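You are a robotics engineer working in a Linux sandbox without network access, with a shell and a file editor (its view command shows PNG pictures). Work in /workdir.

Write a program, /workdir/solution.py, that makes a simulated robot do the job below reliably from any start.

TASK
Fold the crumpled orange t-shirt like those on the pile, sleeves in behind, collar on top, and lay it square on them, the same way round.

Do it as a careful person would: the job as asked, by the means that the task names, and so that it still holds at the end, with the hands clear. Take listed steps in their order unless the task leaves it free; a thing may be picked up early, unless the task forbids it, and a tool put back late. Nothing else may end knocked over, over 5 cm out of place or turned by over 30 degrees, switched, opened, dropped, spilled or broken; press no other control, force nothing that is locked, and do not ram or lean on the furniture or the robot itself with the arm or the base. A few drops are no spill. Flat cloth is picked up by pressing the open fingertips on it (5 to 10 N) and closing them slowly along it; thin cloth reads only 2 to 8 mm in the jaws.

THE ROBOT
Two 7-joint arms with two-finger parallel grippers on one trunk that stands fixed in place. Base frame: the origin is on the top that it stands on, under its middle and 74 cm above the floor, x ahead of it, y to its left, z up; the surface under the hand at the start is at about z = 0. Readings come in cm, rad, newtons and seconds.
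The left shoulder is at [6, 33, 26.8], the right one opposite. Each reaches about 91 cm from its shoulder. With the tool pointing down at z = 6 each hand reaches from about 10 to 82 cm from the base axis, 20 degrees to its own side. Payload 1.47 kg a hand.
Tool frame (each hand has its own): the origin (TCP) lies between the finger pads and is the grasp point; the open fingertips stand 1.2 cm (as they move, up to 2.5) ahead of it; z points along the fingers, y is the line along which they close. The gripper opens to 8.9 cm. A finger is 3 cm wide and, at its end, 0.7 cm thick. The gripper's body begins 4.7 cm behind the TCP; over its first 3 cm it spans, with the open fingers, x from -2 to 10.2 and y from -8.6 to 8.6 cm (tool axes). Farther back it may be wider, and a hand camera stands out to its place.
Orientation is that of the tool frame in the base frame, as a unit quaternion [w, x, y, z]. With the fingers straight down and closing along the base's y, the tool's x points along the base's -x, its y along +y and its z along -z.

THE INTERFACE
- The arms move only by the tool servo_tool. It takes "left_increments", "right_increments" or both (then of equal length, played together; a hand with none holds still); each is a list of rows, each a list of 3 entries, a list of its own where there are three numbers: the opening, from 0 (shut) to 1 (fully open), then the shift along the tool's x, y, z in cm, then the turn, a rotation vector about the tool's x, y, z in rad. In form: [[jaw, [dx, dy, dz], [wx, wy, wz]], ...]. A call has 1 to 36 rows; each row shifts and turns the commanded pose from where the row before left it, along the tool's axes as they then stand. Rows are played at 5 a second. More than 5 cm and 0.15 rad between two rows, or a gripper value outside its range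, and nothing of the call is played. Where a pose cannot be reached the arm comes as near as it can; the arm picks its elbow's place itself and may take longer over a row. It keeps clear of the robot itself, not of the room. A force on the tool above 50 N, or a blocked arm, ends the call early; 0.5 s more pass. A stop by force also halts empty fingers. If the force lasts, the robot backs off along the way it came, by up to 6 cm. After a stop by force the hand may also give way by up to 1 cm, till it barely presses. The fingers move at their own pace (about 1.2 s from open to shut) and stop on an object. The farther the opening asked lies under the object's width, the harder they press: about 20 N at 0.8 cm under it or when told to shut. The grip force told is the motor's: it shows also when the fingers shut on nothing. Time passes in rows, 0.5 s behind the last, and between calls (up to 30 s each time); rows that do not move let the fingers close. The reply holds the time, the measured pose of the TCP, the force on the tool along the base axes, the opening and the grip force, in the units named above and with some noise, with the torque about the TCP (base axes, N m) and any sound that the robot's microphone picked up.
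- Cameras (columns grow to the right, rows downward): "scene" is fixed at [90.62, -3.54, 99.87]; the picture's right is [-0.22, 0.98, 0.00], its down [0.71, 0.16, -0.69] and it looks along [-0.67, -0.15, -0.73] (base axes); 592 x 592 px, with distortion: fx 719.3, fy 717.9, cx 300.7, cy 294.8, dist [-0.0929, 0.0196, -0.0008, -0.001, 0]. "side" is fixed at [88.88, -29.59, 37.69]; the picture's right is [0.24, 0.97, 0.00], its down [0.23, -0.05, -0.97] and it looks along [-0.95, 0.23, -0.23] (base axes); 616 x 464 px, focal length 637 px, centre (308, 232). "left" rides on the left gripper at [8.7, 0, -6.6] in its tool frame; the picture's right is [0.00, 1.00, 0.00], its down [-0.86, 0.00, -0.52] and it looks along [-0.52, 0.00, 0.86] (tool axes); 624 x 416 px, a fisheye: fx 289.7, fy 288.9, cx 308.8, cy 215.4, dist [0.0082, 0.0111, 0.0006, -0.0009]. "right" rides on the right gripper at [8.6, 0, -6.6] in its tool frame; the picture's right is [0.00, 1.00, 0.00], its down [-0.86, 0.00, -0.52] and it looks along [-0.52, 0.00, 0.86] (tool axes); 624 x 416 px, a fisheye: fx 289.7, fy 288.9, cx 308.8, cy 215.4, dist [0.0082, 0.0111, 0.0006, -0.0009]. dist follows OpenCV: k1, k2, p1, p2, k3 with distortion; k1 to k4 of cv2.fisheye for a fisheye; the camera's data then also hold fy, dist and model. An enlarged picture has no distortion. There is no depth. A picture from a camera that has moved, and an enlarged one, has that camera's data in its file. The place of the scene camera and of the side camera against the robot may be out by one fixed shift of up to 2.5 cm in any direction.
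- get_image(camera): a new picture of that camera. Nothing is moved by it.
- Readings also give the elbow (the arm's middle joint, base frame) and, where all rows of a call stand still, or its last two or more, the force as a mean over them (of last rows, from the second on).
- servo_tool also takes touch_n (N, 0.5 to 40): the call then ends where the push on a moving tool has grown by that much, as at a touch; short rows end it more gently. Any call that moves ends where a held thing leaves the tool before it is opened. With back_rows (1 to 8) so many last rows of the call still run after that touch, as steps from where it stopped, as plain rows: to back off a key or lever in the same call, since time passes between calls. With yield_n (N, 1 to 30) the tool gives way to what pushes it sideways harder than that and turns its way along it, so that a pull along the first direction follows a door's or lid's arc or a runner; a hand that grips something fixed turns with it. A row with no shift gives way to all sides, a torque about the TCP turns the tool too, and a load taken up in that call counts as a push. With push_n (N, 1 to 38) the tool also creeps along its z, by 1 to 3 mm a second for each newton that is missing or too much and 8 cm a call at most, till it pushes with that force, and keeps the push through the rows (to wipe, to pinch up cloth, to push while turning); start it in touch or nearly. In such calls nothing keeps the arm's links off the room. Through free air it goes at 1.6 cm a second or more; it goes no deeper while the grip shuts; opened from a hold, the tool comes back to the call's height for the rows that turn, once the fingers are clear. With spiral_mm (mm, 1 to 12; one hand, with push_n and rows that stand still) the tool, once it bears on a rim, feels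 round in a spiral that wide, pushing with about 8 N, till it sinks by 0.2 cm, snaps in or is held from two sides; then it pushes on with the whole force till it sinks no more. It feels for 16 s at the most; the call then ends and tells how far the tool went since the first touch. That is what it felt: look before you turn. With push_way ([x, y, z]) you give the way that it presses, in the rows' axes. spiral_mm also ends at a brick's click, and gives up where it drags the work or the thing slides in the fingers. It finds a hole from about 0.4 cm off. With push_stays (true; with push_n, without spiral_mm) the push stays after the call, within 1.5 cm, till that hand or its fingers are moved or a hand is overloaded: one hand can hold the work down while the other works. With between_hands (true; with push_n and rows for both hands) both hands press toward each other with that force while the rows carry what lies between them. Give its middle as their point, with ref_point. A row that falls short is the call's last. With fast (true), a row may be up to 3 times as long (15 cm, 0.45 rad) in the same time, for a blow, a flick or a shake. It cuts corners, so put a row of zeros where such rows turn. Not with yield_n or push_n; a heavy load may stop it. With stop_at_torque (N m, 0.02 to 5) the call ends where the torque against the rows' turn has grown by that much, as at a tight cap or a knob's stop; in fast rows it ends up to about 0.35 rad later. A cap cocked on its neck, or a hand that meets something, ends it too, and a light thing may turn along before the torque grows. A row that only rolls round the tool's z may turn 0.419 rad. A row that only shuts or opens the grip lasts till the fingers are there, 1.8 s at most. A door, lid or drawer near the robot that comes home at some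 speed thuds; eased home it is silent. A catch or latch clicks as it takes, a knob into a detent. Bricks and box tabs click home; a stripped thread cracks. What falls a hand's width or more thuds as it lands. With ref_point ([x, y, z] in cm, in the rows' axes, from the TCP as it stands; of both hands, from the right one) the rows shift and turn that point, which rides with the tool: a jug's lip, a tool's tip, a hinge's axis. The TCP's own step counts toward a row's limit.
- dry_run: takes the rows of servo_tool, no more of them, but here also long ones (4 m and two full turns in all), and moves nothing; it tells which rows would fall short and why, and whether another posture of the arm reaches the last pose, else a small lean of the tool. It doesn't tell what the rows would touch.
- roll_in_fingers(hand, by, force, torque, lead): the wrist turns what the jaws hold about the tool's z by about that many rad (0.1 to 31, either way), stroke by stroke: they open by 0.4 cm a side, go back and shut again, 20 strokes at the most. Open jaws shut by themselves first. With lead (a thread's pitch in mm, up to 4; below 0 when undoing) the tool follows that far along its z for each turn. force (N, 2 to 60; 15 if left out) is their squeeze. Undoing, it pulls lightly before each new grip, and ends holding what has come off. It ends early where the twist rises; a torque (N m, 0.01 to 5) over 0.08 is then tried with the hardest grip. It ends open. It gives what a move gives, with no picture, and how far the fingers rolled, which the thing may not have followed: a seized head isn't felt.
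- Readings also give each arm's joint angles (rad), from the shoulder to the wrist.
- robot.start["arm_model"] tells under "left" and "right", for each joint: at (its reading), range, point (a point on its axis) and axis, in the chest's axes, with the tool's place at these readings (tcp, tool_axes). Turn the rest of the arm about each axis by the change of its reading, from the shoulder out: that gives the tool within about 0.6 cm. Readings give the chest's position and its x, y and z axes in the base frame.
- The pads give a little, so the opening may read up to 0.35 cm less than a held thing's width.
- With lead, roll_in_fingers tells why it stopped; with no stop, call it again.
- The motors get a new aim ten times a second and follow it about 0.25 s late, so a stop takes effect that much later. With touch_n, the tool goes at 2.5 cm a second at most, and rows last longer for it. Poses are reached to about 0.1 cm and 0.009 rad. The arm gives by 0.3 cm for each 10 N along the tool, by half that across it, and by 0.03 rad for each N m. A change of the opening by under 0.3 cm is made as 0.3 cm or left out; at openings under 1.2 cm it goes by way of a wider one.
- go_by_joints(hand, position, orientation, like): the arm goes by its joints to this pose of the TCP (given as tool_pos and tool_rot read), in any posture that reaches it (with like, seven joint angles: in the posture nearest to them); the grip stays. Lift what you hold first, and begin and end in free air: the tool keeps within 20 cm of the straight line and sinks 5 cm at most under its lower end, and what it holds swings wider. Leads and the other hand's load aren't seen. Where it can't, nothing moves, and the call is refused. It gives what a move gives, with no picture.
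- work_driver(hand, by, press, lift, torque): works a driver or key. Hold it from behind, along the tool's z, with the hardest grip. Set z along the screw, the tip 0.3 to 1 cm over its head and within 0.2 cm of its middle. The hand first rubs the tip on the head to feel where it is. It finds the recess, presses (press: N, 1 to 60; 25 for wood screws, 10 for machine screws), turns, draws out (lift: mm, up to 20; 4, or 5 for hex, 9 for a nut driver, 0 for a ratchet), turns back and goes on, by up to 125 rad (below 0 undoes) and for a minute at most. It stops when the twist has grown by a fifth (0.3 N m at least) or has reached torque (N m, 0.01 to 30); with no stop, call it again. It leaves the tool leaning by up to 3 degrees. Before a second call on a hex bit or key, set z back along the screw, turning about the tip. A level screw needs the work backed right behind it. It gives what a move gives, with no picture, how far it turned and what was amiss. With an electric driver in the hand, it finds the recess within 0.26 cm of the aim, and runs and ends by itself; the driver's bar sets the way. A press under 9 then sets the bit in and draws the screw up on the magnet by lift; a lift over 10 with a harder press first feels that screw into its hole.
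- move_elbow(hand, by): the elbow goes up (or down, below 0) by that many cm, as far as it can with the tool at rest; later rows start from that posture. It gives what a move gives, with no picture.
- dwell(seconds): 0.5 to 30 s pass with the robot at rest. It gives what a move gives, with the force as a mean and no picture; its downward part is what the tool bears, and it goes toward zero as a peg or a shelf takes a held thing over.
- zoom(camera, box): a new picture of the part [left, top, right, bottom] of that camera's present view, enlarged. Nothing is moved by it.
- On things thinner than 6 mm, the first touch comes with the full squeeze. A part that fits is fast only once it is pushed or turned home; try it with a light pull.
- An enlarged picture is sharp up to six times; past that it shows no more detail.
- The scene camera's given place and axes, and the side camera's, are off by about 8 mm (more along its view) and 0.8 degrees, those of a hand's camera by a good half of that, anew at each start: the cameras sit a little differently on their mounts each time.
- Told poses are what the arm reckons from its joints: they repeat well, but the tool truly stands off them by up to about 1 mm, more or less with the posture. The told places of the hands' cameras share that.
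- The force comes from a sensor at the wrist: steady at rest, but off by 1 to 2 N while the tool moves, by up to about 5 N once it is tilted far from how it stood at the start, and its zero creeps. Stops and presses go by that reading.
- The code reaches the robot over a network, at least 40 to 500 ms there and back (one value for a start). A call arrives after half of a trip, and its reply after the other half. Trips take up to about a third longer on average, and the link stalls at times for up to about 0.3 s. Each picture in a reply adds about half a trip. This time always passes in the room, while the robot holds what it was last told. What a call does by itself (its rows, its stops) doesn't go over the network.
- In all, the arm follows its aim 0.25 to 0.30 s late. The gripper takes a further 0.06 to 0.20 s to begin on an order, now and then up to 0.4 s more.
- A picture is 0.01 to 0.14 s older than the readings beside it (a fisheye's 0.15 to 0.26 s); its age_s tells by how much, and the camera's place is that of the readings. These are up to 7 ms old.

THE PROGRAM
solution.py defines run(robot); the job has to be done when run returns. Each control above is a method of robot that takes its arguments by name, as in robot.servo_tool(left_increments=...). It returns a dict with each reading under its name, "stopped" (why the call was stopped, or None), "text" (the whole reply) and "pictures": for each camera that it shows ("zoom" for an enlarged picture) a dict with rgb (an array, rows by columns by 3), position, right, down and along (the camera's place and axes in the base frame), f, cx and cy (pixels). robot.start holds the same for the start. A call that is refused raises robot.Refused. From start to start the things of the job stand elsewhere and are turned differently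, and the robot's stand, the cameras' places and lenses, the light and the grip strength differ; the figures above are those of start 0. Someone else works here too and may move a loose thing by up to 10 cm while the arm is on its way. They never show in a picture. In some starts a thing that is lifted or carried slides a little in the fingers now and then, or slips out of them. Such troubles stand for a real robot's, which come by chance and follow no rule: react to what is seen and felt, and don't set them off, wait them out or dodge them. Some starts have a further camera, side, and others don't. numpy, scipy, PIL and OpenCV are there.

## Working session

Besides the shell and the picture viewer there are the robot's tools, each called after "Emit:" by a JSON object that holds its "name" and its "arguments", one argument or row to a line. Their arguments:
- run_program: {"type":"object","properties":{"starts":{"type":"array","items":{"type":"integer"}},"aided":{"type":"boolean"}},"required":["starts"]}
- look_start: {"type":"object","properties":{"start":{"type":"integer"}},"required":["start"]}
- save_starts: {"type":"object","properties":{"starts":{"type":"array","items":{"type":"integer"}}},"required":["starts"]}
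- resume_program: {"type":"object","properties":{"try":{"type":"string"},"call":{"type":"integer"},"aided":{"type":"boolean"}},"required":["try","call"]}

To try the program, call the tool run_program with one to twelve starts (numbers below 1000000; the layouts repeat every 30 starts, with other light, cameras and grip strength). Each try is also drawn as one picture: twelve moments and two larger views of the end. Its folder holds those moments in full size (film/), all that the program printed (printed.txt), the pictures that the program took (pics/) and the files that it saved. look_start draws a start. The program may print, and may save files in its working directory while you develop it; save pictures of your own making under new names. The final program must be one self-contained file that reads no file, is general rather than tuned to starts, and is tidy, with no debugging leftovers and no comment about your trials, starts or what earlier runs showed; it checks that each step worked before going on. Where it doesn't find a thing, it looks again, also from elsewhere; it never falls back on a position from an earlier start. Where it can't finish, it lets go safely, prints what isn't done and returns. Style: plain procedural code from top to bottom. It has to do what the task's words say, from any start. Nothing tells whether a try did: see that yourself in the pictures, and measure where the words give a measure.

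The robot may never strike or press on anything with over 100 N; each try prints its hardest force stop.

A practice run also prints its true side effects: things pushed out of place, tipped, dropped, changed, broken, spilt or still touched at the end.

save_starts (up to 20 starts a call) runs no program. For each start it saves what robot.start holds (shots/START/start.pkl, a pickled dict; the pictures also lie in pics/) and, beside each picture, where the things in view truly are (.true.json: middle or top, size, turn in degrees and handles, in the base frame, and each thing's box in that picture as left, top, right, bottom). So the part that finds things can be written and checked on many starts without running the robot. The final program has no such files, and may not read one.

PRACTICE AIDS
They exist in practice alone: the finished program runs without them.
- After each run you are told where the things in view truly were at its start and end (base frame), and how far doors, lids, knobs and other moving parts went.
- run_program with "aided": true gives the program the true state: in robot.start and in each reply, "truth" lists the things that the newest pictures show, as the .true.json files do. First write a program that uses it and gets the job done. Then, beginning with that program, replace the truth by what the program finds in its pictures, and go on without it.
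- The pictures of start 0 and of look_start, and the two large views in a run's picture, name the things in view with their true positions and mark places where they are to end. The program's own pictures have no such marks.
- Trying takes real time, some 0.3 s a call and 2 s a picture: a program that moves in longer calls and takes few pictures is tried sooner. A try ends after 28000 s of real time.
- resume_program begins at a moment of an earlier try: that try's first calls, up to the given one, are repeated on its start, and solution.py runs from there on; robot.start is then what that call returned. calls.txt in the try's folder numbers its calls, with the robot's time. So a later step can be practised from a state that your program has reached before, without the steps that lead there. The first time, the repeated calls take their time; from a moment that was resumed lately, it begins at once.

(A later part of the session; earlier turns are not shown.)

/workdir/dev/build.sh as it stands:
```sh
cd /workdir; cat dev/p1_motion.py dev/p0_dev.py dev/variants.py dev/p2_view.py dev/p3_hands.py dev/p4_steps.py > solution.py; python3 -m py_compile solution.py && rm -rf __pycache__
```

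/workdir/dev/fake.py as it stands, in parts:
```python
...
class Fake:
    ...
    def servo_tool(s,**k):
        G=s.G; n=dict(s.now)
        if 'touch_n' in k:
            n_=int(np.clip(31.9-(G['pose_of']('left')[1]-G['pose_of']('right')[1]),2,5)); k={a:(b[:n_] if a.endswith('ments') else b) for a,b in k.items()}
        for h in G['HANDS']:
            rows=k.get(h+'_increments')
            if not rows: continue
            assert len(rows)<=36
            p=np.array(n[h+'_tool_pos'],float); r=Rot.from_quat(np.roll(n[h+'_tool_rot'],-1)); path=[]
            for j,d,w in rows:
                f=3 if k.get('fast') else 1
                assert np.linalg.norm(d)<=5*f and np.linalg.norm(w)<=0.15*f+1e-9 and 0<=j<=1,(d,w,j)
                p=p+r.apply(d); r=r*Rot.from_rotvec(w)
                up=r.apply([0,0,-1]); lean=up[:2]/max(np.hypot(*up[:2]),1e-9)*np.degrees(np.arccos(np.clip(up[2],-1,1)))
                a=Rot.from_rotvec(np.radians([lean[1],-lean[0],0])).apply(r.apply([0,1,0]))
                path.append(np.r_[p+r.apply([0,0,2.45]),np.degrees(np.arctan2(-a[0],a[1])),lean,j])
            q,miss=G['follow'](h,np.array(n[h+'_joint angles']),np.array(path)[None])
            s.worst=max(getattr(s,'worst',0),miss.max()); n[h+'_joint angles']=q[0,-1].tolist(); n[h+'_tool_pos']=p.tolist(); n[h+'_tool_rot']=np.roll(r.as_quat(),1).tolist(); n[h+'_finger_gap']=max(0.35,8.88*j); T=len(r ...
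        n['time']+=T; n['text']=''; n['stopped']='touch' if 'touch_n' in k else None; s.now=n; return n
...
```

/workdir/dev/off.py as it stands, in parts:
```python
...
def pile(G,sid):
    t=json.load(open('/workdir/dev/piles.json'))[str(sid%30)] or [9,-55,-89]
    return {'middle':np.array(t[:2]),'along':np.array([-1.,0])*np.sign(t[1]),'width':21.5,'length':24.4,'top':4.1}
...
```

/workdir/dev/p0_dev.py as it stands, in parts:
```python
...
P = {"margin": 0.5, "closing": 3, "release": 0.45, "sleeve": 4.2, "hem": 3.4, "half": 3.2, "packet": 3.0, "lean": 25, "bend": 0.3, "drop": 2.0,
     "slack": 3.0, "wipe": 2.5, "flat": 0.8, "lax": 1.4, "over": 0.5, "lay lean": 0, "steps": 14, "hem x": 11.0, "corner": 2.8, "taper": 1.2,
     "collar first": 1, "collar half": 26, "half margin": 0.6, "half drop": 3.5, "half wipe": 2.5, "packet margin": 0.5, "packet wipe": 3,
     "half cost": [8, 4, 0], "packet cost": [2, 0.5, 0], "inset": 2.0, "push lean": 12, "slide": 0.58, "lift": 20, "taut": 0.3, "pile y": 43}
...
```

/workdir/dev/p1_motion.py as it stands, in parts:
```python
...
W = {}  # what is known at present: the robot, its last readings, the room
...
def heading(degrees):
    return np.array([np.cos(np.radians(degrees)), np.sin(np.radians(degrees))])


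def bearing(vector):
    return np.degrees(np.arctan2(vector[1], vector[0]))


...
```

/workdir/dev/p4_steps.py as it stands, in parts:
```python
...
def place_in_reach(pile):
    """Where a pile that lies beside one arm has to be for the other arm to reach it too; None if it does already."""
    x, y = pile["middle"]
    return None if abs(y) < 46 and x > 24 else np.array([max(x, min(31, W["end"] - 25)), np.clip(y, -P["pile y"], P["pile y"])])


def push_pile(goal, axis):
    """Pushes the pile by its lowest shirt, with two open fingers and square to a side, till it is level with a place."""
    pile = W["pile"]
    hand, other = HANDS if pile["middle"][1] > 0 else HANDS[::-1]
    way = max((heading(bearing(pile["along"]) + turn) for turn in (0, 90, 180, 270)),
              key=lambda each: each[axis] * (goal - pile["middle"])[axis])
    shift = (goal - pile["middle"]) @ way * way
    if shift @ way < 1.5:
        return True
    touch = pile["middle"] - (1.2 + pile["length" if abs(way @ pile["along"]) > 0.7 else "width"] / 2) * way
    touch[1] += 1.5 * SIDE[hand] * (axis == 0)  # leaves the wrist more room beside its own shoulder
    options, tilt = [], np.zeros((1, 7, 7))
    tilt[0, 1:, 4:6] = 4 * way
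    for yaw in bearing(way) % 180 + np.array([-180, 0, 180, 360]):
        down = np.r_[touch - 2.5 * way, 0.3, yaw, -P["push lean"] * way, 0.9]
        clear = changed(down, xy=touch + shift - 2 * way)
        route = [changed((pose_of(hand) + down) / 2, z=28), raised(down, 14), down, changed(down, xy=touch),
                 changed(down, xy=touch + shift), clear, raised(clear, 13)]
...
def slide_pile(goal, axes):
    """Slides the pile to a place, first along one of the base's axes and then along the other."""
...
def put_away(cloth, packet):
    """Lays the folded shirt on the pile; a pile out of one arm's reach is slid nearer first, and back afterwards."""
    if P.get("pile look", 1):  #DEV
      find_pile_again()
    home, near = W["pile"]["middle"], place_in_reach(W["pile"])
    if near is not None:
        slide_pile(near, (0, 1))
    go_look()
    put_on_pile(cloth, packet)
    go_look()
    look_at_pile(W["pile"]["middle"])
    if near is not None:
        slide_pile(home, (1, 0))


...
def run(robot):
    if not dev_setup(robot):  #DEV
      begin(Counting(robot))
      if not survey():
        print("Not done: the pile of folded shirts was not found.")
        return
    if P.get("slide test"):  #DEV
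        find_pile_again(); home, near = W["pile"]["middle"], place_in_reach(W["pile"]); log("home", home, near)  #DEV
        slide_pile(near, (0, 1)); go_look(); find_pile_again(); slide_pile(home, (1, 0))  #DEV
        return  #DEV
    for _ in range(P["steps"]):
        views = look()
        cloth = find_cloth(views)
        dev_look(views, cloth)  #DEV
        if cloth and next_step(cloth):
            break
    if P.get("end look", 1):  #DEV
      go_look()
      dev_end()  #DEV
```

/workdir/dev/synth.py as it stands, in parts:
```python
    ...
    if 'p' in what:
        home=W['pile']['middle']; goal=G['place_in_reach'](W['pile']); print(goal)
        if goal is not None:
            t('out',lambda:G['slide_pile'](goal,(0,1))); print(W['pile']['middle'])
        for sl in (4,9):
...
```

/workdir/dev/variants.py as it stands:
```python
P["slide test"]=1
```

```bash
cd /workdir; for s in 4 5 6 19; do echo == $s; cut -c1-190 runs/016_start$s/log.txt | sed -n '/home/,$p'| sed 's/l \[[^r]*r /r /' | grep -v "back \| 3[67]\.[0-9], \| 43\.[0-9], \|pile look"; done
```

```text
== 4
[ 24.3   47] home [  8.875 -51.375] [ 31. -43.]
[ 24.3   47]   plan slide 2.2 it8 bend 1.4  [ -6. -53.   0. 180. -11.   0.   1.]
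[ 28.0   51]     r [-6.4, -52.8, 14.4, 180.1, -13.7, 8.0] g8.08 F[0.2, -0.2, 0.0]
[ 29.1   53]     r [-6.3, -52.9, 6.3, 180.0, -11.6, 0.1] g8.08 F[0.5, -0.3, 0.2]
[ 32.9   58]     r [-6.3, -52.9, -0.5, 180.0, -11.4, 0.0] g7.80 F[0.5, 1.9, 7.1]
[ 32.9   58]     !! stopped in row 16 (right hand): the force on the tool changed by as much as was asked; the commanded pose now lies on the row's line, as far along as 
[ 38.1   70]     r [18.3, -53.0, -0.2, 180.0, -11.3, 0.0] g8.00 F[-0.9, 0.3, 0.6]
[ 39.6   73]     r [16.2, -52.9, 12.8, 179.7, -11.7, 0.4] g7.96 F[0.0, -0.3, -0.6]
[ 45.2   85] pile {'middle': [32.38, -52.0], 'along': [1.0, -0.0], 'width': 20.25, 'length': 22.5, 'fill': 0.92, 'top': 4.31, 'mark': [28.35, -51.49]}
[ 45.2   85]   plan slide 5.0 it0 bend 0.0  [ 32. -66.   0. 270.  -0. -12.   1.]
[ 47.7   88]     r [32.3, -65.9, 14.3, 269.8, 0.1, -12.2] g7.96 F[-0.1, 0.0, -0.2]
[ 48.8   89]     r [32.4, -65.9, 6.4, 269.8, -0.4, -12.0] g7.96 F[-0.4, 0.1, 0.0]
[ 52.7   94]     r [32.4, -65.9, -0.5, 269.8, -0.3, -11.8] g8.00 F[0.2, 0.6, 0.4]
[ 52.7   94]     !! stopped in row 16 (right hand): the force on the tool changed by as much as was asked; the commanded pose now lies on the row's line, as far along as 
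[ 55.8  100]     r [32.3, -54.4, 0.1, 270.2, 0.4, -11.8] g8.08 F[-0.9, -2.8, 4.9]
[ 57.2  102]     r [32.3, -56.3, 12.8, 270.2, 0.1, -11.6] g7.96 F[-0.3, -0.2, -0.3]
[ 62.8  114] pile {'middle': [31.25, -42.01], 'along': [1.0, 0.09], 'width': 20.75, 'length': 23.04, 'fill': 0.91, 'top': 3.56, 'mark': [27.13, -41.7]}
[ 76.0  134] pile {'middle': [30.83, -42.09], 'along': [1.0, 0.1], 'width': 20.65, 'length': 22.84, 'fill': 0.91, 'top': 3.89, 'mark': [26.8, -41.8]}
[ 76.0  134]   plan slide 2.5 it1 bend 0.2  [ 29. -28.   0. 276.  -1.  13.   1.]
[ 79.2  138]     r [29.5, -28.1, 14.4, 275.5, -0.4, 12.4] g7.92 F[0.2, 0.2, -0.1]
[ 80.3  141]     r [29.3, -28.1, 6.3, 275.9, -1.2, 12.7] g7.92 F[0.0, 0.0, -0.3]
[ 84.0  146]     r [29.6, -28.1, -0.5, 276.0, -1.4, 12.5] g7.92 F[0.7, 0.7, 1.6]
[ 84.0  146]     !! stopped in row 15 (right hand): the force on the tool changed by as much as was asked; the commanded pose now lies on the row's line, as far along as 
[ 86.7  152]     r [30.3, -37.7, -0.2, 275.4, -1.2, 12.5] g7.92 F[0.4, 0.9, 0.0]
[ 88.3  154]     r [30.1, -35.7, 12.9, 275.3, -0.1, 18.0] g7.92 F[-0.4, 0.2, -0.3]
[ 93.5  167] pile {'middle': [31.34, -48.12], 'along': [1.0, 0.03], 'width': 20.66, 'length': 22.8, 'fill': 0.91, 'top': 3.78, 'mark': [27.22, -47.53]}
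[ 93.5  167]   plan slide 2.7 it1 bend 0.3  [ 46. -49.   0.   2.  10.   0.   1.]
[ 97.9  174]     r [46.4, -49.1, 14.3, 2.0, 9.8, 0.2] g8.12 F[0.5, 0.0, -0.3]
[ 98.9  176]     r [46.5, -49.2, 6.3, 2.1, 9.6, 0.5] g8.12 F[-0.4, 0.2, 0.0]
[102.9  181]     r [46.5, -49.0, -0.6, 2.2, 9.4, 0.3] g7.96 F[0.1, -0.4, 1.9]
[102.9  181]     !! stopped in row 16 (right hand): the force on the tool changed by as much as was asked; the commanded pose now lies on the row's line, as far along as 
[108.1  194]     r [21.3, -49.9, -0.2, 1.7, 9.8, 0.4] g7.96 F[1.1, 0.5, -0.1]
[109.6  197]     r [23.4, -49.8, 12.8, 1.7, 9.7, 0.5] g7.96 F[0.3, 0.2, -0.8]
[115.0  209] pile {'middle': [7.38, -49.62], 'along': [1.0, -0.0], 'width': 20.5, 'length': 23.0, 'fill': 0.92, 'top': 3.78, 'mark': [3.31, -49.1]}
== 5
[ 24.8   48] home [  4.25 -57.25] [ 28.5 -43. ]
[ 24.8   48]   plan slide 2.8 it1 bend 0.1  [-11. -59.   0. 180. -13.   0.   1.]
[ 28.3   52]     r [-10.9, -58.8, 14.3, 179.9, -12.2, -0.3] g7.87 F[0.3, -0.3, 0.3]
[ 29.3   54]     r [-10.8, -58.7, 6.4, 180.2, -12.7, -0.4] g7.87 F[-0.1, -0.1, 0.5]
[ 33.2   59]     r [-10.8, -58.8, -0.5, 180.2, -12.6, 0.1] g7.94 F[-0.7, -0.1, 1.8]
[ 33.2   59]     !! stopped in row 16 (right hand): the force on the tool changed by as much as was asked; the commanded pose now lies on the row's line, as far along as 
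[ 38.8   72]     r [16.0, -58.8, -0.0, 179.9, -12.6, 0.2] g7.94 F[-0.7, -0.4, 0.7]
[ 40.4   75]     r [14.0, -58.8, 13.0, 179.7, -13.5, 3.7] g7.87 F[-0.1, -0.2, 0.3]
[ 45.7   86] pile {'middle': [29.62, -57.62], 'along': [1.0, -0.0], 'width': 20.5, 'length': 23.0, 'fill': 0.92, 'top': 3.46, 'mark': [25.53, -56.82]}
[ 45.7   86]   plan slide 4.8 it0 bend 0.0  [ 30. -72.   0.  90.  -0. -12.   1.]
[ 48.0   89]     r [29.7, -71.5, 14.3, 90.0, -0.1, -12.1] g7.97 F[0.1, 0.4, 0.2]
[ 49.0   90]     r [29.7, -71.6, 6.4, 90.0, -0.1, -12.1] g7.97 F[0.3, -0.2, -0.1]
[ 52.9   95]     r [29.6, -71.7, -0.5, 90.0, -0.2, -12.0] g8.00 F[-0.1, -0.3, 1.3]
[ 52.9   95]     !! stopped in row 16 (right hand): the force on the tool changed by as much as was asked; the commanded pose now lies on the row's line, as far along as 
[ 56.9  102]     r [29.7, -54.5, 0.1, 90.1, -0.1, -11.9] g8.19 F[-0.5, -3.9, 7.6]
[ 58.1  103]     r [29.6, -56.4, 5.4, 90.1, 0.0, -11.8] g7.97 F[0.0, 0.0, 0.0]
[ 58.1  103]     !! stopped in row 3 (right hand): the held thing left the tool; the commanded pose is now the measured one
[ 59.1  105]     r [29.7, -56.5, 13.1, 90.1, -0.1, -11.8] g7.97 F[-0.4, -0.2, 0.1]
[ 64.3  117] pile {'middle': [28.88, -42.98], 'along': [0.99, 0.12], 'width': 20.64, 'length': 22.65, 'fill': 0.91, 'top': 3.78, 'mark': [24.86, -42.76]}
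[ 75.1  135] pile {'middle': [28.59, -43.01], 'along': [0.99, 0.12], 'width': 20.62, 'length': 22.77, 'fill': 0.91, 'top': 3.57, 'mark': [24.59, -42.8]}
[ 75.1  136]   plan slide 2.2 it7 bend 15.8  [ 27. -29.   0. 277.  -3.  24.   1.]
[ 78.1  140]     r [26.9, -29.1, 14.2, 276.9, 16.6, 31.9] g7.94 F[0.4, 0.0, 0.6]
[ 79.3  142]     r [27.0, -29.1, 6.4, 276.4, -2.2, 24.0] g7.94 F[0.0, -0.4, 0.1]
[ 83.0  147]     r [27.0, -29.0, -0.1, 276.5, -2.8, 23.8] g7.94 F[0.3, -0.4, 1.3]
[ 83.0  147]     !! stopped in row 16 (right hand): the force on the tool changed by as much as was asked; the commanded pose now lies on the row's line, as far along as 
[ 86.7  155]     r [28.6, -42.8, 0.4, 277.1, -3.1, 24.0] g8.00 F[-0.2, 2.2, 4.6]
[ 88.1  159]     r [28.3, -40.8, 13.2, 277.2, 1.2, 27.8] g7.94 F[0.3, -0.7, 0.6]
[ 93.0  170] pile {'middle': [29.39, -53.86], 'along': [1.0, 0.03], 'width': 20.7, 'length': 22.76, 'fill': 0.91, 'top': 3.5, 'mark': [25.4, -53.26]}
[ 93.0  170]   plan slide 2.4 it4 bend 7.0  [ 44. -55.   0.   2.   3.   0.   1.]
[ 98.1  177]     r [44.4, -55.0, 14.4, 1.4, 0.2, 0.5] g8.13 F[0.0, -0.5, 0.1]
[ 99.2  180]     r [44.5, -55.0, 6.3, 1.4, 2.9, 0.0] g8.13 F[0.2, -0.2, 0.4]
[103.2  184]     r [44.5, -54.8, -0.6, 1.6, 2.6, 0.0] g7.52 F[-0.7, 0.8, 5.3]
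[103.2  184]     !! stopped in row 17 (right hand): the force on the tool changed by as much as was asked; the commanded pose now lies on the row's line, as far along as 
[104.0  185]     r [43.9, -54.9, -0.5, 1.6, 3.0, 0.2] g8.03 F[-0.1, 0.0, 0.2]
[104.0  185]     !! stopped in row 2 (right hand): the held thing left the tool; the commanded pose is now the measured one
[109.4  198]     r [16.6, -55.6, -0.3, 1.5, 3.0, 0.2] g8.03 F[0.6, -0.6, 0.9]
[110.8  201]     r [18.5, -55.6, 12.7, 1.6, 2.9, 0.3] g8.03 F[0.0, 0.1, 0.1]
[116.3  213] pile {'middle': [3.19, -54.5], 'along': [1.0, 0.06], 'width': 20.59, 'length': 22.9, 'fill': 0.91, 'top': 3.61, 'mark': [-0.78, -54.13]}
== 6
[ 27.4   49] home [ 13.40036201 -57.11590576] [ 31. -43.]
[ 27.4   49]   plan slide 2.9 it0 bend 0.0  [ -2. -59.   0. 181. -12.  -0.   1.]
[ 31.1   53]     r [-1.7, -58.9, 14.4, 181.3, -11.8, -0.5] g7.87 F[0.1, -0.3, -0.2]
[ 32.5   56]     r [-1.6, -58.9, 6.3, 181.4, -12.2, -0.6] g7.87 F[0.0, -0.6, -0.1]
[ 36.6   60]     r [-1.8, -59.1, -0.5, 181.4, -11.7, -0.1] g7.92 F[-1.0, -0.6, 1.8]
[ 36.6   60]     !! stopped in row 16 (right hand): the force on the tool changed by as much as was asked; the commanded pose now lies on the row's line, as far along as 
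[ 41.4   70]     r [18.8, -58.4, -0.1, 181.3, -12.4, -0.1] g7.87 F[-0.4, 0.0, -0.1]
[ 43.2   73]     r [16.8, -58.4, 13.0, 181.3, -12.4, -0.0] g7.87 F[0.2, -0.2, -0.2]
[ 50.5   88] pile {'middle': [32.25, -56.38], 'along': [1.0, -0.0], 'width': 20.5, 'length': 22.75, 'fill': 0.92, 'top': 3.81, 'mark': [28.2, -55.88]}
[ 50.5   88]   plan slide 4.9 it0 bend 0.0  [ 32. -70.   0.  90.  -0. -12.   1.]
[ 54.1   92]     r [32.2, -70.4, 14.3, 90.2, 0.0, -11.8] g7.87 F[-0.1, -0.5, -0.1]
[ 55.5   94]     r [32.2, -70.4, 6.3, 89.7, 0.2, -12.3] g7.87 F[-0.1, -0.4, 0.1]
[ 59.8  100]     r [32.3, -70.3, -0.5, 89.8, -0.1, -11.8] g7.92 F[0.0, -0.3, 1.0]
[ 59.8  100]     !! stopped in row 17 (right hand): the force on the tool changed by as much as was asked; the commanded pose now lies on the row's line, as far along as 
[ 64.0  108]     r [32.2, -54.5, 0.1, 90.3, 0.1, -11.8] g8.04 F[-1.0, -3.5, 5.9]
[ 65.8  112]     r [32.1, -56.4, 12.8, 90.2, -0.1, -11.7] g7.87 F[0.1, -0.6, -0.1]
[ 72.8  124] pile {'middle': [32.27, -43.14], 'along': [0.99, 0.12], 'width': 20.55, 'length': 22.8, 'fill': 0.9, 'top': 3.95, 'mark': [28.28, -42.81]}
[ 85.1  144] pile {'middle': [31.17, -42.98], 'along': [1.0, 0.1], 'width': 20.59, 'length': 22.72, 'fill': 0.91, 'top': 3.98, 'mark': [27.19, -42.75]}
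[ 85.1  144]   plan slide 2.8 it1 bend 0.1  [ 30. -29.   0. 276.  -1.  13.   1.]
[ 87.9  146]     r [29.8, -29.1, 14.4, 275.5, -0.1, 13.3] g8.01 F[0.0, 0.0, 0.1]
[ 89.2  148]     r [29.8, -28.9, 6.3, 275.3, -1.2, 12.1] g7.95 F[-0.4, -0.4, -0.4]
[ 93.3  163]     r [30.0, -29.0, -0.5, 275.9, -1.6, 12.4] g8.04 F[-0.4, -0.7, 2.0]
[ 93.3  163]     !! stopped in row 15 (right hand): the force on the tool changed by as much as was asked; the commanded pose now lies on the row's line, as far along as 
[ 97.3  181]     r [31.2, -43.9, -0.1, 275.2, -1.1, 12.7] g8.01 F[0.0, 0.1, -0.2]
[ 99.0  184]     r [30.9, -41.8, 12.9, 275.6, -0.1, 10.3] g8.01 F[0.0, -0.5, 0.0]
[106.8  198] pile {'middle': [31.41, -55.0], 'along': [1.0, 0.02], 'width': 20.46, 'length': 22.73, 'fill': 0.91, 'top': 4.01, 'mark': [27.5, -54.42]}
[106.8  198]   plan slide 4.6 it0 bend 0.0  [ 46. -56.   0. 181.  12.   0.   1.]
[111.0  202]     r [46.4, -56.2, 14.4, 181.2, 12.1, 0.1] g7.95 F[-0.2, -0.4, -0.2]
[112.3  205]     r [46.5, -56.1, 6.3, 181.2, 12.1, 0.1] g7.95 F[-0.4, 0.0, -0.4]
[116.6  210]     r [46.5, -56.2, -0.6, 181.7, 11.9, 0.3] g8.01 F[0.0, -0.5, 0.9]
[116.6  210]     !! stopped in row 17 (right hand): the force on the tool changed by as much as was asked; the commanded pose now lies on the row's line, as far along as 
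[121.6  222]     r [26.0, -56.6, -0.1, 181.2, 11.9, 0.1] g8.01 F[0.4, -0.2, 0.1]
[123.3  226]     r [28.0, -56.4, 12.8, 181.2, 11.7, 0.5] g7.95 F[-0.3, -0.5, -0.2]
[131.3  242] pile {'middle': [13.0, -55.0], 'along': [1.0, -0.0], 'width': 20.25, 'length': 22.75, 'fill': 0.93, 'top': 3.92, 'mark': [8.9, -54.4]}
== 19
[ 25.1   50] home [ 14.875 -52.375] [ 31. -43.]
[ 25.1   50]   plan slide 2.4 it3 bend 6.5  [ -0. -54.   0. 180. -12.   0.   1.]
[ 29.3   55]     r [-0.2, -54.1, 14.3, 179.9, -27.6, 3.2] g7.88 F[-0.1, -0.2, -0.5]
[ 30.3   57]     r [-0.1, -53.8, 6.3, 180.2, -12.5, -0.1] g7.88 F[0.2, -0.1, 0.0]
[ 34.0   61]     r [-0.0, -53.9, -0.5, 180.2, -12.4, -0.0] g7.92 F[-0.1, 0.1, 1.9]
[ 34.0   61]     !! stopped in row 16 (right hand): the force on the tool changed by as much as was asked; the commanded pose now lies on the row's line, as far along as 
[ 38.3   69]     r [18.5, -53.9, -0.1, 179.7, -12.3, 0.0] g7.88 F[-0.2, -0.5, -0.6]
[ 39.7   72]     r [16.5, -53.9, 12.9, 179.8, -10.8, -0.6] g7.88 F[-0.1, -0.4, -0.4]
[ 45.0   84] pile {'middle': [31.5, -53.38], 'along': [1.0, -0.0], 'width': 20.0, 'length': 22.75, 'fill': 0.92, 'top': 4.36, 'mark': [27.66, -52.68]}
[ 45.0   84]   plan slide 4.7 it0 bend 0.0  [ 32. -67.   0.  90.  -0. -12.   1.]
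[ 47.2   87]     r [31.4, -67.2, 14.3, 89.8, 0.1, -12.3] g8.00 F[0.2, -1.0, 0.0]
[ 48.2   88]     r [31.5, -67.0, 6.4, 90.1, 0.0, -11.7] g8.00 F[0.4, -0.3, 0.5]
[ 52.1   93]     r [31.6, -67.0, -0.5, 90.1, 0.0, -11.7] g8.00 F[0.0, -0.6, 1.6]
[ 52.1   93]     !! stopped in row 17 (right hand): the force on the tool changed by as much as was asked; the commanded pose now lies on the row's line, as far along as 
[ 55.4   99]     r [31.5, -54.3, 0.1, 90.0, 0.2, -12.2] g8.04 F[0.6, -2.6, 4.4]
[ 56.8  101]     r [31.5, -56.2, 12.9, 90.0, -0.2, -12.0] g8.00 F[0.3, -0.3, 0.1]
[ 62.7  114] pile {'middle': [30.47, -42.55], 'along': [1.0, 0.07], 'width': 20.61, 'length': 22.8, 'fill': 0.91, 'top': 3.97, 'mark': [26.55, -42.17]}
[ 73.6  131] pile {'middle': [31.64, -42.68], 'along': [1.0, 0.09], 'width': 20.65, 'length': 22.81, 'fill': 0.91, 'top': 3.9, 'mark': [27.63, -42.3]}
[ 73.6  131]   plan slide 3.2 it0 bend 0.0  [ 30. -29.   0. 275.  -1.  12.   1.]
[ 76.7  135]     r [30.4, -28.7, 14.4, 274.8, -1.0, 12.0] g7.88 F[0.0, -0.6, -0.5]
[ 77.8  136]     r [30.4, -28.7, 6.3, 274.8, -0.8, 12.1] g7.88 F[-0.1, -0.4, 0.4]
[ 81.7  142]     r [30.5, -28.7, -0.5, 274.8, -1.1, 11.8] g7.92 F[-0.2, -0.5, 1.8]
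[ 81.7  142]     !! stopped in row 16 (right hand): the force on the tool changed by as much as was asked; the commanded pose now lies on the row's line, as far along as 
[ 84.5  146]     r [31.3, -39.4, -0.1, 274.7, -1.3, 11.8] g7.88 F[0.3, 0.2, 0.0]
[ 86.0  149]     r [31.1, -37.4, 12.9, 275.0, -1.4, 11.6] g7.88 F[0.3, -0.9, -0.4]
[ 92.4  163] pile {'middle': [32.09, -51.2], 'along': [1.0, 0.05], 'width': 20.74, 'length': 23.19, 'fill': 0.91, 'top': 3.5, 'mark': [28.03, -50.59]}
[ 92.4  163]   plan slide 4.4 it0 bend 0.0  [ 47. -52.   0. 183.  12.   1.   1.]
[ 95.4  167]     r [47.3, -52.1, 14.5, 182.5, 11.9, 0.4] g8.00 F[0.6, -1.0, -0.2]
[ 97.2  170]     r [47.4, -51.9, 6.3, 182.5, 12.0, 0.5] g8.00 F[0.3, -0.3, 0.2]
[101.0  175]     r [47.4, -52.1, -0.5, 182.5, 11.9, 0.4] g8.00 F[-0.3, -0.4, 1.8]
[101.0  175]     !! stopped in row 16 (right hand): the force on the tool changed by as much as was asked; the commanded pose now lies on the row's line, as far along as 
[105.4  185]     r [27.7, -52.9, -0.2, 183.0, 11.9, 0.5] g8.00 F[0.8, -0.2, 0.8]
[107.0  188]     r [29.7, -52.8, 12.8, 183.0, 11.9, 0.7] g8.00 F[0.6, -0.7, 0.3]
[112.2  199] pile {'middle': [14.25, -52.71], 'along': [1.0, 0.1], 'width': 20.56, 'length': 23.01, 'fill': 0.91, 'top': 3.91, 'mark': [10.22, -52.31]}
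```

```bash
cd /workdir; python3 - <<'EOF'
s=open('dev/p4_steps.py').read()
s=s.replace('''def push_pile(goal, axis):
    """Pushes the pile by its lowest shirt, with two open fingers and square to a side, till it is level with a place."""''','''def push_pile(goal, axis):
    """Pushes the pile by its lowest shirt, with two open fingers, till it stands level with a goal and square to it."""''')
s=s.replace('''    way = max((heading(bearing(pile["along"]) + turn) for turn in (0, 90, 180, 270)),
              key=lambda each: each[axis] * (goal - pile["middle"])[axis])
    shift = (goal - pile["middle"]) @ way * way
''','''    way = max((heading(bearing(goal["along"]) + turn) for turn in (0, 90, 180, 270)),
              key=lambda each: each[axis] * (goal["middle"] - pile["middle"])[axis])
    shift = (goal["middle"] - pile["middle"]) @ way * way
''')
s=s.replace('(1.2 + pile["length" if','(1.7 + pile["length" if')
s=s.replace('''    home, near = W["pile"]["middle"], place_in_reach(W["pile"])
    if near is not None:
        slide_pile(near, (0, 1))''','''    home, near = W["pile"], place_in_reach(W["pile"])
    if near is not None:
        slide_pile(dict(home, middle=near), (0, 1))''')
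a=s.index('    if P.get("slide test")'); b=s.index('    for _ in range(P["steps"])')
s=s[:a]+s[b:]
open('dev/p4_steps.py','w').write(s)
s=open('dev/synth.py').read()
s=s.replace("home=W['pile']['middle']; goal","home=W['pile']; goal").replace("G['slide_pile'](goal,(0,1))","G['slide_pile'](dict(home,middle=goal),(0,1))")
open('dev/synth.py','w').write(s)
s=open('dev/fake.py').read()
s=s.replace("        if 'touch_n' in k:\n","        if 'touch_n' in k and 'left_increments' in k and 'right_increments' in k:\n")
open('dev/fake.py','w').write(s)
EOF
echo > dev/variants.py; sh dev/build.sh; python3 dev/synth.py p B58 2>&1 | cut -c1-220 | grep -v "room -\|room [01]"; cat dev/state.py; python3 dev/state.py 014_start27 2 "{'any face':1,'steps':1,'force':1,'pile look':0,'end look':0}"; sh dev/build.sh; cat dev/end.py
```

```text
B58 (np.float64(-40.5), np.float64(26.2))
[ 31. -43.]
        plan slide 2.5 it5 bend 21.2  [ -7. -54.   0.   0.  -2.   0.   1.]
        plan slide 4.9 it0 bend 0.0  [ 31. -67.   0.  90.  -0. -12.   1.]
   out None open cpu 0.7 sim 32.5 miss 0.0
[ 31. -43.]
        plan ['left', 'right'] room 2.1 cost 5.2 it5 bend 3.9 = 2.1@11 tilts [33, 22]
        plan ['left', 'right'] room 2.6 cost 4.5 it5 bend 8.2  tilts [39, 43]
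        plan release 1.3 it1 bend 0.9 = 1.3@2
   place4 True open cpu 13.0 sim 26.5 miss 0.0
        plan ['left', 'right'] room 2.0 cost 5.3 it8 bend 7.6 = 2.0@1 tilts [34, 16]
        plan ['left', 'right'] room 2.0 cost 6.1 it8 bend 15.2 = 2.0@1 tilts [26, 48]
        plan release 0.1 it0 bend 0.0 = 0.1@3
   place9 True open cpu 16.1 sim 26.1 miss 0.0
        plan slide 3.5 it0 bend 0.0  [ 31. -28.   0. 270.   0.  12.   1.]
        plan slide 2.7 it1 bend 1.0  [ 47. -54.   0.   0.   9.  -0.   1.]
   back None open cpu 0.5 sim 32.7 miss 0.1
[  9.3 -52.1]
"""state.py TRY LOOKNO 'dict(...)' -> variants.py with the state at that look; prints the call to resume from."""
import sys,pickle,base64,numpy as np
d=f'/workdir/runs/{sys.argv[1]}'; W=pickle.load(open(f'{d}/state{int(sys.argv[2]):02d}.pkl','rb'))
W['call']-=2
open('/workdir/dev/variants.py','w').write("STATE = %r\nRESUME = %r\n"%(base64.b64encode(pickle.dumps(W,protocol=2)),eval(sys.argv[3]) if len(sys.argv)>3 else {}))
L=open(d+'/calls.txt').read().split('\n'); print('call',W['call'],W['stage'],[l for l in L if l and abs(int(l.split()[0])-W['call'])<3])
call 99 halved ['97 218.8 s servo_tool', '98 222.0 s go_by_joints', '99 223.5 s go_by_joints', '100 224.0 s get_image', '101 224.8 s get_image']
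"""end.py TRY... : the last two pile pictures (enlarged) and the log's key lines -> dev/a.png"""
import sys,glob,cv2,numpy as np,json,re
sys.path.insert(0,'/workdir/dev'); from big import view; from cam import load
rows=[]
for t in sys.argv[1:]:
  for d in sorted(glob.glob('/workdir/runs/'+t+'*')):
    sid=int(d.split('start')[-1].split('_')[0])%30; p=json.load(open('/workdir/dev/piles.json'))[str(sid)] or [4.3,-52.1]
    fs=[f for f in sorted(glob.glob(d+'/pics/*.png')) if ('left' if p[1]>0 else 'right') in f]
    fs=[f for f in fs if np.linalg.norm(load(f)['position'][:2]-p[:2])<17][-2:]
    ims=[view(load(f),6,p[0]-19,p[0]+19,p[1]-17,p[1]+17,0.11) for f in fs]
    for im in ims:
        for u in(-1,1):
            for v in(-1,1): cv2.drawMarker(im,(int((17+v*10.65)/.11),int((19+u*11.9)/.11)),(255,255,0),0,9)
        cv2.putText(im,d.split('/')[-1],(60,340),0,.5,(0,0,0))
    rows+=ims
    print(d.split('/')[-1]); print(''.join(l[:260]+'\n' for l in open(d+'/log.txt').read().split('\n') if re.search('over pile|on pile|LOOK.*halved|] pile',l)))
while len(rows)%4 and len(rows)>4: rows.append(rows[0]*0)
cv2.imwrite('/workdir/dev/a.png',np.vstack([np.hstack(rows[i:i+4]) for i in range(0,len(rows),4)]))
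```

Emit:
{"name": "resume_program", "arguments": {
  "try": "014_start27",
  "call": 99,
  "aided": true
}}

```text
start 27: the program ran to its end; ended at 273 s after 23 calls; force stops 0; side effects: none; picture: runs/017_start27/film.png
truly, at the start (base frame, cm): orange t-shirt middle [30.7, -9.5, 2.6], its own corners (two of the hem, then the upper outer ends) [[35.8, -6.4, 0.6], [33.9, -11.4, 0.2], [29.3, -6.3, 0.1], [33.0, -23.9, 0.7]], the middle of its top edge [27.3, -13.9, 0.2], 20% lying open
truly, at the end (base frame, cm): orange t-shirt middle [31.0, 31.4, 5.2], its own corners (two of the hem, then the upper outer ends) [[17.0, 42.5, 2.6], [21.0, 22.2, 4.6], [27.9, 22.9, 5.3], [24.7, 38.7, 4.8]], the middle of its top edge [21.6, 30.5, 5.5], 33% lying open; folded orange t-shirt middle [30.7, 32.1, 3.1], turned 91.0 degrees; folded orange t-shirt middle [31.0, 31.7, 1.0], turned 89.0 degrees
```

```bash
cd /workdir; cut -c1-250 runs/017_start27/log.txt; python3 dev/end.py 017 >/dev/null
```

```text
[223.5  196]   back 5.0 it0 bend 0.0 
[225.2  198]     l [36.0, 15.0, 43.5, -0.0, 15.9, -0.2] g8.87 F[-0.1, -0.6, 0.1] r [36.0, -15.0, 43.6, 360.0, 16.3, -0.3] g8.87 F[0.3, 0.5, 0.6]
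[225.2  204] LOOK 1 halved area 414 print 0 call 102 {'middle': [25.6, -1.54], 'along': [-0.1, 0.99], 'width': 20.28, 'length': 23.16, 'fill': 0.88} {'own_corners': [[19.1, 1.0, 1.5], [17.7, -6.9, 1.6], [22.5, -4.6, 0.8], [20.1, -1.8, 0.9]], 'neck': 
[225.2  204]   back 5.0 it0 bend 0.0 
[228.3  207]     l [36.0, 14.9, 43.5, -0.0, 15.9, -0.2] g8.87 F[-0.3, -0.5, 0.1] r [35.9, -15.0, 43.5, 359.9, 15.9, 0.1] g8.87 F[0.0, 0.5, 0.5]
[228.3  207]   plan ['left', 'right'] room 2.4 cost 1.6 it1 bend 2.3  tilts [6, 4]
[232.8  214]     l [31.3, 8.8, 10.6, 151.3, -5.5, 3.4] g2.99 F[0.1, 0.0, -0.4] r [34.5, -10.1, 10.6, 221.1, -3.3, -3.1] g2.99 F[-0.1, 0.5, 0.2]
[234.5  221]     l [31.5, 8.7, 1.7, 150.8, -5.9, 3.3] g2.99 F[0.4, 0.2, 0.1] r [34.5, -10.1, 1.7, 221.3, -3.3, -3.0] g2.99 F[0.4, 0.1, 0.9]
[236.1  236]     l [31.6, 8.7, 1.1, 150.8, -5.9, 3.4] g2.99 F[-0.7, 1.0, 2.7] r [34.5, -10.1, 1.2, 221.1, -3.3, -3.1] g2.99 F[-0.1, 0.3, 2.3]
[238.3  268]     l [31.1, 7.4, 0.9, 150.9, -6.2, 3.5] g0.35 F[0.0, 2.0, 6.5] r [33.7, -8.9, 1.0, 220.9, -3.6, -3.1] g0.35 F[0.2, -1.4, 6.5]
[244.0  324]     l [18.4, 40.0, 33.5, 146.8, 27.4, 6.8] g0.29 F[-0.4, -0.9, -0.5] r [18.7, 23.1, 33.2, 217.3, 1.0, -1.2] g0.35 F[-0.1, -0.1, -0.1]
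[244.0  328] over pile {'own_corners': [[15.9, 41.4, 8.9], [18.0, 23.8, 8.7], [18.4, 23.5, 18.1], [17.0, 38.7, 17.7]], 'neck': [16.6, 31.0, 16.0], 'top_z': 34.7, 'lies_open': 0.14, 'centre': [17.5, 31.1, 23.2]}
[249.8  376]     l [40.2, 40.8, 7.0, 147.2, 0.4, 3.2] g0.23 F[-0.3, 0.1, 0.1] r [41.0, 23.7, 7.1, 216.9, -5.5, -2.9] g0.35 F[-0.1, 0.2, 0.1]
[251.9  398]     l [40.3, 40.9, 5.3, 147.2, 0.4, 3.2] g0.23 F[-0.1, 0.0, 2.0] r [41.1, 23.7, 5.4, 216.9, -5.5, -2.9] g0.35 F[0.1, 0.2, 1.7]
[251.9  398]     !! stopped in row 4 (left hand): the force on the tool changed by as much as was asked; the commanded pose now lies on the row's line, as far along as th
[251.9  405] on pile {'own_corners': [[17.0, 42.5, 2.7], [21.0, 22.2, 4.6], [27.9, 22.9, 5.3], [24.7, 38.7, 4.8]], 'neck': [21.6, 30.5, 5.6], 'top_z': 8.4, 'lies_open': 0.32, 'centre': [31.0, 31.4, 5.1]}
[251.9  405]   plan release 4.1 it0 bend 0.0 
[255.8  439]     l [42.0, 43.3, 13.2, 147.2, 0.4, 3.2] g3.97 F[-0.1, 0.2, 0.0] r [42.8, 21.3, 13.4, 216.9, -5.5, -2.9] g3.97 F[0.2, 0.2, 0.2]
[255.8  439]   back 3.0 it0 bend 0.0 
[259.8  443]     l [36.0, 15.2, 43.5, -0.1, 16.2, 0.1] g8.87 F[-0.2, -0.4, 0.1] r [35.8, -14.8, 43.6, 359.8, 15.7, 0.1] g8.87 F[0.1, 0.5, 0.3]
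[264.2  449]   pile look 5.0 it0 bend 0.0  [33. 40. 37. 30. 14.  8.  1.]
[266.8  451]     l [33.2, 40.1, 37.1, 30.0, 13.4, 8.0] g8.87 F[-0.3, -0.2, -0.1] r [36.0, -15.0, 43.5, 359.9, 15.7, -0.4] g8.87 F[-0.2, 0.3, 0.3]
[270.5  459]     l [39.1, 29.8, 36.9, 30.2, 13.9, 7.9] g8.87 F[-0.4, -0.4, 0.1] r [36.1, -15.0, 43.5, 359.8, 15.7, 0.1] g8.87 F[0.0, 0.5, 0.1]
[271.9  463] pile None
```

View /workdir/dev/a.png

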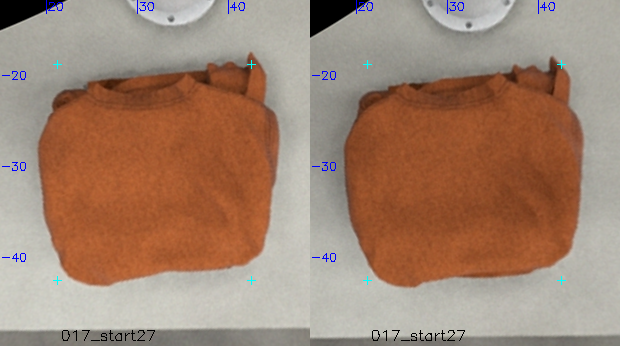

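View /workdir/runs/017_start27/film.png

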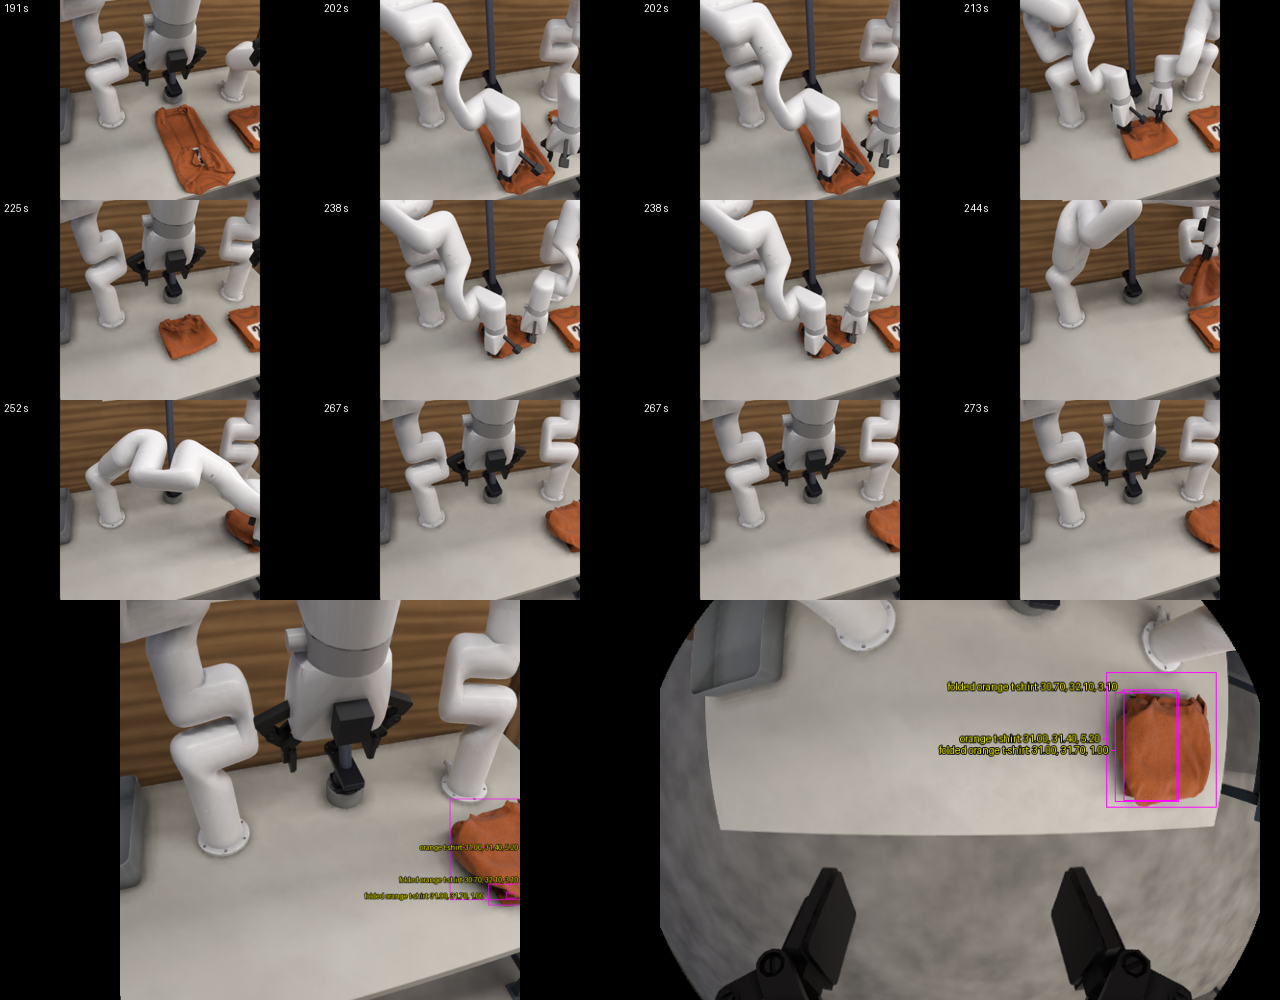

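```bash
cd /workdir; cat dev/big.py; for r in 009 010 011 012 013 014; do echo == $r; ls runs/${r}_start27/v*.png | xargs -n1 basename | tr '\n' ' '; echo; grep "LOOK\|over pile\|on pile" runs/${r}_start27/log.txt | sed "s/'middle.*'width'/w/; s/'own_corners'//" | cut -c1-270; ls runs/${r}_start27/; done 2>&1 | grep -v "^film\|^pics\|\.pkl\|\.txt\|^v0"
```

```text
"""big.py TRY n1 n2 ... : enlarged top views of hand pictures (numbers in pics/) -> dev/a.png"""
import sys,glob,cv2,numpy as np
sys.path.insert(0,'/workdir/dev'); from cam import load
def view(p,h,x0,x1,y0,y1,res=0.1):
    X,Y=np.meshgrid(np.arange(x0,x1,res),np.arange(y0,y1,res),indexing='ij')
    o=np.dstack([X,Y,np.full(X.shape,h)])-p['position']; x,y,z=o@p['right'],o@p['down'],o@p['along']
    r=np.hypot(x,y)+1e-9; a=np.arctan2(r,z); s=a*np.polyval(np.r_[p['dist'][::-1],1],a*a)/r
    im=cv2.remap(np.ascontiguousarray(p['rgb']),(p['cx']+p['f']*x*s).astype('f'),(p['cy']+p['fy']*y*s).astype('f'),cv2.INTER_CUBIC)[:,:,::-1].copy()
    for v in range(int(np.ceil(x0/10))*10,int(x1),10): cv2.putText(im,'-%d'%v,(0,int((v-x0)/res)+4),0,.4,(255,0,0))
    for v in range(int(np.ceil(y0/10))*10,int(y1),10): cv2.putText(im,'|%d'%v,(int((v-y0)/res),10),0,.4,(255,0,0))
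    return im
if __name__=='__main__':
    d='/workdir/runs/'+sys.argv[1]
    cv2.imwrite('/workdir/dev/a.png',np.hstack([view(load(glob.glob(f'{d}/pics/{int(n):03d}_*.png')[0]),1.5,4,58,-28,18) for n in sys.argv[2:]]))
== 009
[151.6  269] LOOK 1 open area 1494 print 106 call 70 {w: 42.75, 'length': 47.75, 'fill': 0.73} {: [[12.0, 13.8, 0.7], [11.6, -18.3, 1.6], [41.6, -26.0, 0.1], [43.5, 21.4, 0.1]], 'neck': [51.0, 0.0, 0.2], 'top_z': 3.2, 'lies_open': 0.84, 'centre': [29.9, -1.9, 0.5]}
[169.7  392] LOOK 2 one_side area 1202 print 75 call 79 {w: 37.5, 'length': 43.0, 'fill': 0.75} {: [[12.4, 1.2, 2.4], [11.1, -18.2, 1.5], [41.6, -26.0, 0.1], [43.4, 2.0, 2.0]], 'neck': [50.8, 0.3, 0.2], 'top_z': 4.5, 'lies_open': 0.68, 'centre': [29.8, -4.3, 0.7]}
[195.2  544] LOOK 3 both_sides area 860 print 14 call 89 {w: 22.07, 'length': 43.67, 'fill': 0.89} {: [[12.4, 1.2, 2.4], [10.7, -7.5, 2.0], [40.7, -3.5, 1.5], [43.3, 3.3, 2.5]], 'neck': [50.8, 0.3, 0.2], 'top_z': 5.2, 'lies_open': 0.49, 'centre': [29.8, -1.6, 0.9]}
[218.1  748] LOOK 4 halved area 428 print 0 call 98 {w: 20.49, 'length': 22.68, 'fill': 0.92} {: [[42.3, 1.6, 3.7], [47.8, -3.8, 1.2], [42.7, -3.4, 0.9], [45.7, 2.7, 2.1]], 'neck': [52.3, -0.1, -0.9], 'top_z': 6.8, 'lies_open': 0.25, 'centre': [41.0, -0.9, 1.5]}
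[222.0  756] LOOK 5 halved area 427 print 0 call 101 {w: 20.46, 'length': 22.66, 'fill': 0.92} {: [[42.3, 1.6, 3.7], [47.8, -3.8, 1.2], [42.7, -3.4, 0.9], [45.7, 2.7, 2.1]], 'neck': [52.3, -0.1, -0.9], 'top_z': 6.8, 'lies_open': 0.25, 'centre': [41.0, -0.9, 1.5]}
solution.py
== 010
[196.8  212] LOOK 1 both_sides area 862 print 14 call 90 {w: 22.08, 'length': 43.73, 'fill': 0.89} {: [[12.4, 1.2, 2.4], [10.7, -7.5, 2.0], [40.7, -3.5, 1.5], [43.3, 3.3, 2.5]], 'neck': [50.8, 0.3, 0.2], 'top_z': 5.2, 'lies_open': 0.49, 'centre': [29.8, -1.6, 0.9]}
[224.0  442] LOOK 2 halved area 464 print 0 call 101 {w: 22.83, 'length': 23.38, 'fill': 0.87} {: [[11.5, 1.0, 2.3], [10.4, -7.2, 1.2], [12.3, -5.0, 1.1], [10.1, -1.6, 1.1]], 'neck': [7.7, -2.8, 4.9], 'top_z': 5.1, 'lies_open': 0.26, 'centre': [14.7, -2.8, 1.6]}
[240.1  559] over pile {: [[19.2, 37.1, 10.3], [19.4, 28.9, 7.0], [16.3, 31.7, 15.4], [18.8, 38.2, 7.0]], 'neck': [15.0, 33.5, 9.1], 'top_z': 29.9, 'lies_open': 0.11, 'centre': [17.7, 32.7, 17.4]}
[247.7  626] on pile {: [[23.7, 35.8, 7.0], [23.5, 27.6, 6.7], [24.7, 30.4, 8.4], [18.0, 37.5, 2.0]], 'neck': [20.1, 31.6, 7.8], 'top_z': 10.3, 'lies_open': 0.23, 'centre': [28.5, 32.1, 6.1]}
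solution.py
== 011
[198.3   20] LOOK 1 both_sides area 861 print 14 call 90 {w: 22.07, 'length': 43.74, 'fill': 0.89} {: [[12.4, 1.2, 2.4], [10.7, -7.5, 2.0], [40.7, -3.5, 1.5], [43.3, 3.3, 2.5]], 'neck': [50.8, 0.3, 0.2], 'top_z': 5.2, 'lies_open': 0.49, 'centre': [29.8, -1.6, 0.9]}
[224.2  148] LOOK 2 halved area 428 print 0 call 100 {w: 21.55, 'length': 22.42, 'fill': 0.89} {: [[42.7, 2.3, 3.8], [46.0, -3.8, 1.6], [41.0, -3.4, 0.9], [44.2, 2.8, 1.6]], 'neck': [51.0, 0.0, 0.2], 'top_z': 6.2, 'lies_open': 0.25, 'centre': [39.8, -1.0, 1.5]}
[242.7  251] over pile {: [[18.3, 36.4, 5.7], [23.4, 25.9, 4.6], [14.4, 23.4, 4.4], [15.6, 35.7, 10.2]], 'neck': [23.6, 35.6, 10.8], 'top_z': 31.7, 'lies_open': 0.11, 'centre': [17.9, 31.3, 16.4]}
[250.7  318] on pile {: [[18.1, 36.0, 4.1], [24.4, 26.3, 4.8], [17.6, 21.8, 4.0], [19.2, 34.8, 8.6]], 'neck': [22.1, 33.4, 4.8], 'top_z': 13.5, 'lies_open': 0.19, 'centre': [27.4, 30.6, 6.9]}
solution.py
== 012
[225.7  438] LOOK 1 halved area 479 print 0 call 102 {w: 23.18, 'length': 23.44, 'fill': 0.88} {: [[11.4, 0.7, 2.0], [10.6, -7.2, 1.3], [11.7, -4.8, 1.6], [10.2, -3.4, 1.4]], 'neck': [3.8, -3.5, 2.4], 'top_z': 5.8, 'lies_open': 0.27, 'centre': [14.4, -2.7, 1.6]}
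[245.0  668] over pile {: [[19.6, 38.5, 4.7], [20.4, 20.5, 3.1], [19.7, 23.2, 10.1], [17.1, 38.4, 8.3]], 'neck': [15.9, 31.4, 6.2], 'top_z': 27.6, 'lies_open': 0.16, 'centre': [18.2, 31.1, 15.6]}
[251.0  859] on pile {: [[20.0, 39.0, 5.1], [21.3, 20.6, 1.1], [23.5, 23.7, 5.6], [21.1, 39.1, 6.7]], 'neck': [18.8, 32.3, 4.1], 'top_z': 8.0, 'lies_open': 0.31, 'centre': [29.0, 31.5, 5.2]}
solution.py
== 013
[225.7   92] LOOK 1 halved area 478 print 0 call 102 {w: 23.18, 'length': 23.45, 'fill': 0.88} {: [[11.4, 0.7, 2.0], [10.6, -7.2, 1.3], [11.7, -4.8, 1.6], [10.2, -3.4, 1.4]], 'neck': [3.8, -3.5, 2.4], 'top_z': 5.8, 'lies_open': 0.27, 'centre': [14.4, -2.7, 1.6]}
[245.4  410] on pile {: [[26.6, 27.8, 4.5], [33.8, 25.9, 2.9], [31.9, 27.5, 4.1], [30.1, 26.1, 3.3]], 'neck': [28.0, 21.3, 0.7], 'top_z': 8.0, 'lies_open': 0.23, 'centre': [30.4, 30.5, 4.8]}
solution.py
== 014
[196.9   11] LOOK 1 both_sides area 861 print 14 call 90 {w: 22.15, 'length': 43.67, 'fill': 0.89} {: [[12.4, 1.2, 2.4], [10.7, -7.5, 2.0], [40.7, -3.5, 1.5], [43.3, 3.3, 2.5]], 'neck': [50.8, 0.3, 0.2], 'top_z': 5.2, 'lies_open': 0.49, 'centre': [29.8, -1.6, 0.9]}
[223.5  184] LOOK 2 halved area 415 print 0 call 101 {w: 20.31, 'length': 23.33, 'fill': 0.88} {: [[19.1, 1.0, 1.5], [17.7, -6.9, 1.6], [22.5, -4.6, 0.8], [20.1, -1.8, 0.9]], 'neck': [26.1, -1.8, 2.5], 'top_z': 6.7, 'lies_open': 0.23, 'centre': [24.9, -1.9, 1.6]}
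[238.3  296] over pile {: [[36.0, 21.3, 4.8], [40.2, 16.4, 1.5], [39.7, 25.0, 11.7], [37.5, 33.3, 12.0]], 'neck': [46.7, 32.3, 18.7], 'top_z': 23.9, 'lies_open': 0.21, 'centre': [42.0, 28.1, 11.9]}
[244.1  353] on pile {: [[34.1, 20.6, 5.1], [40.1, 16.4, 1.6], [33.7, 25.6, 5.5], [32.7, 34.4, 4.2]], 'neck': [32.1, 31.4, 6.9], 'top_z': 8.6, 'lies_open': 0.26, 'centre': [34.7, 28.2, 4.9]}
solution.py
```

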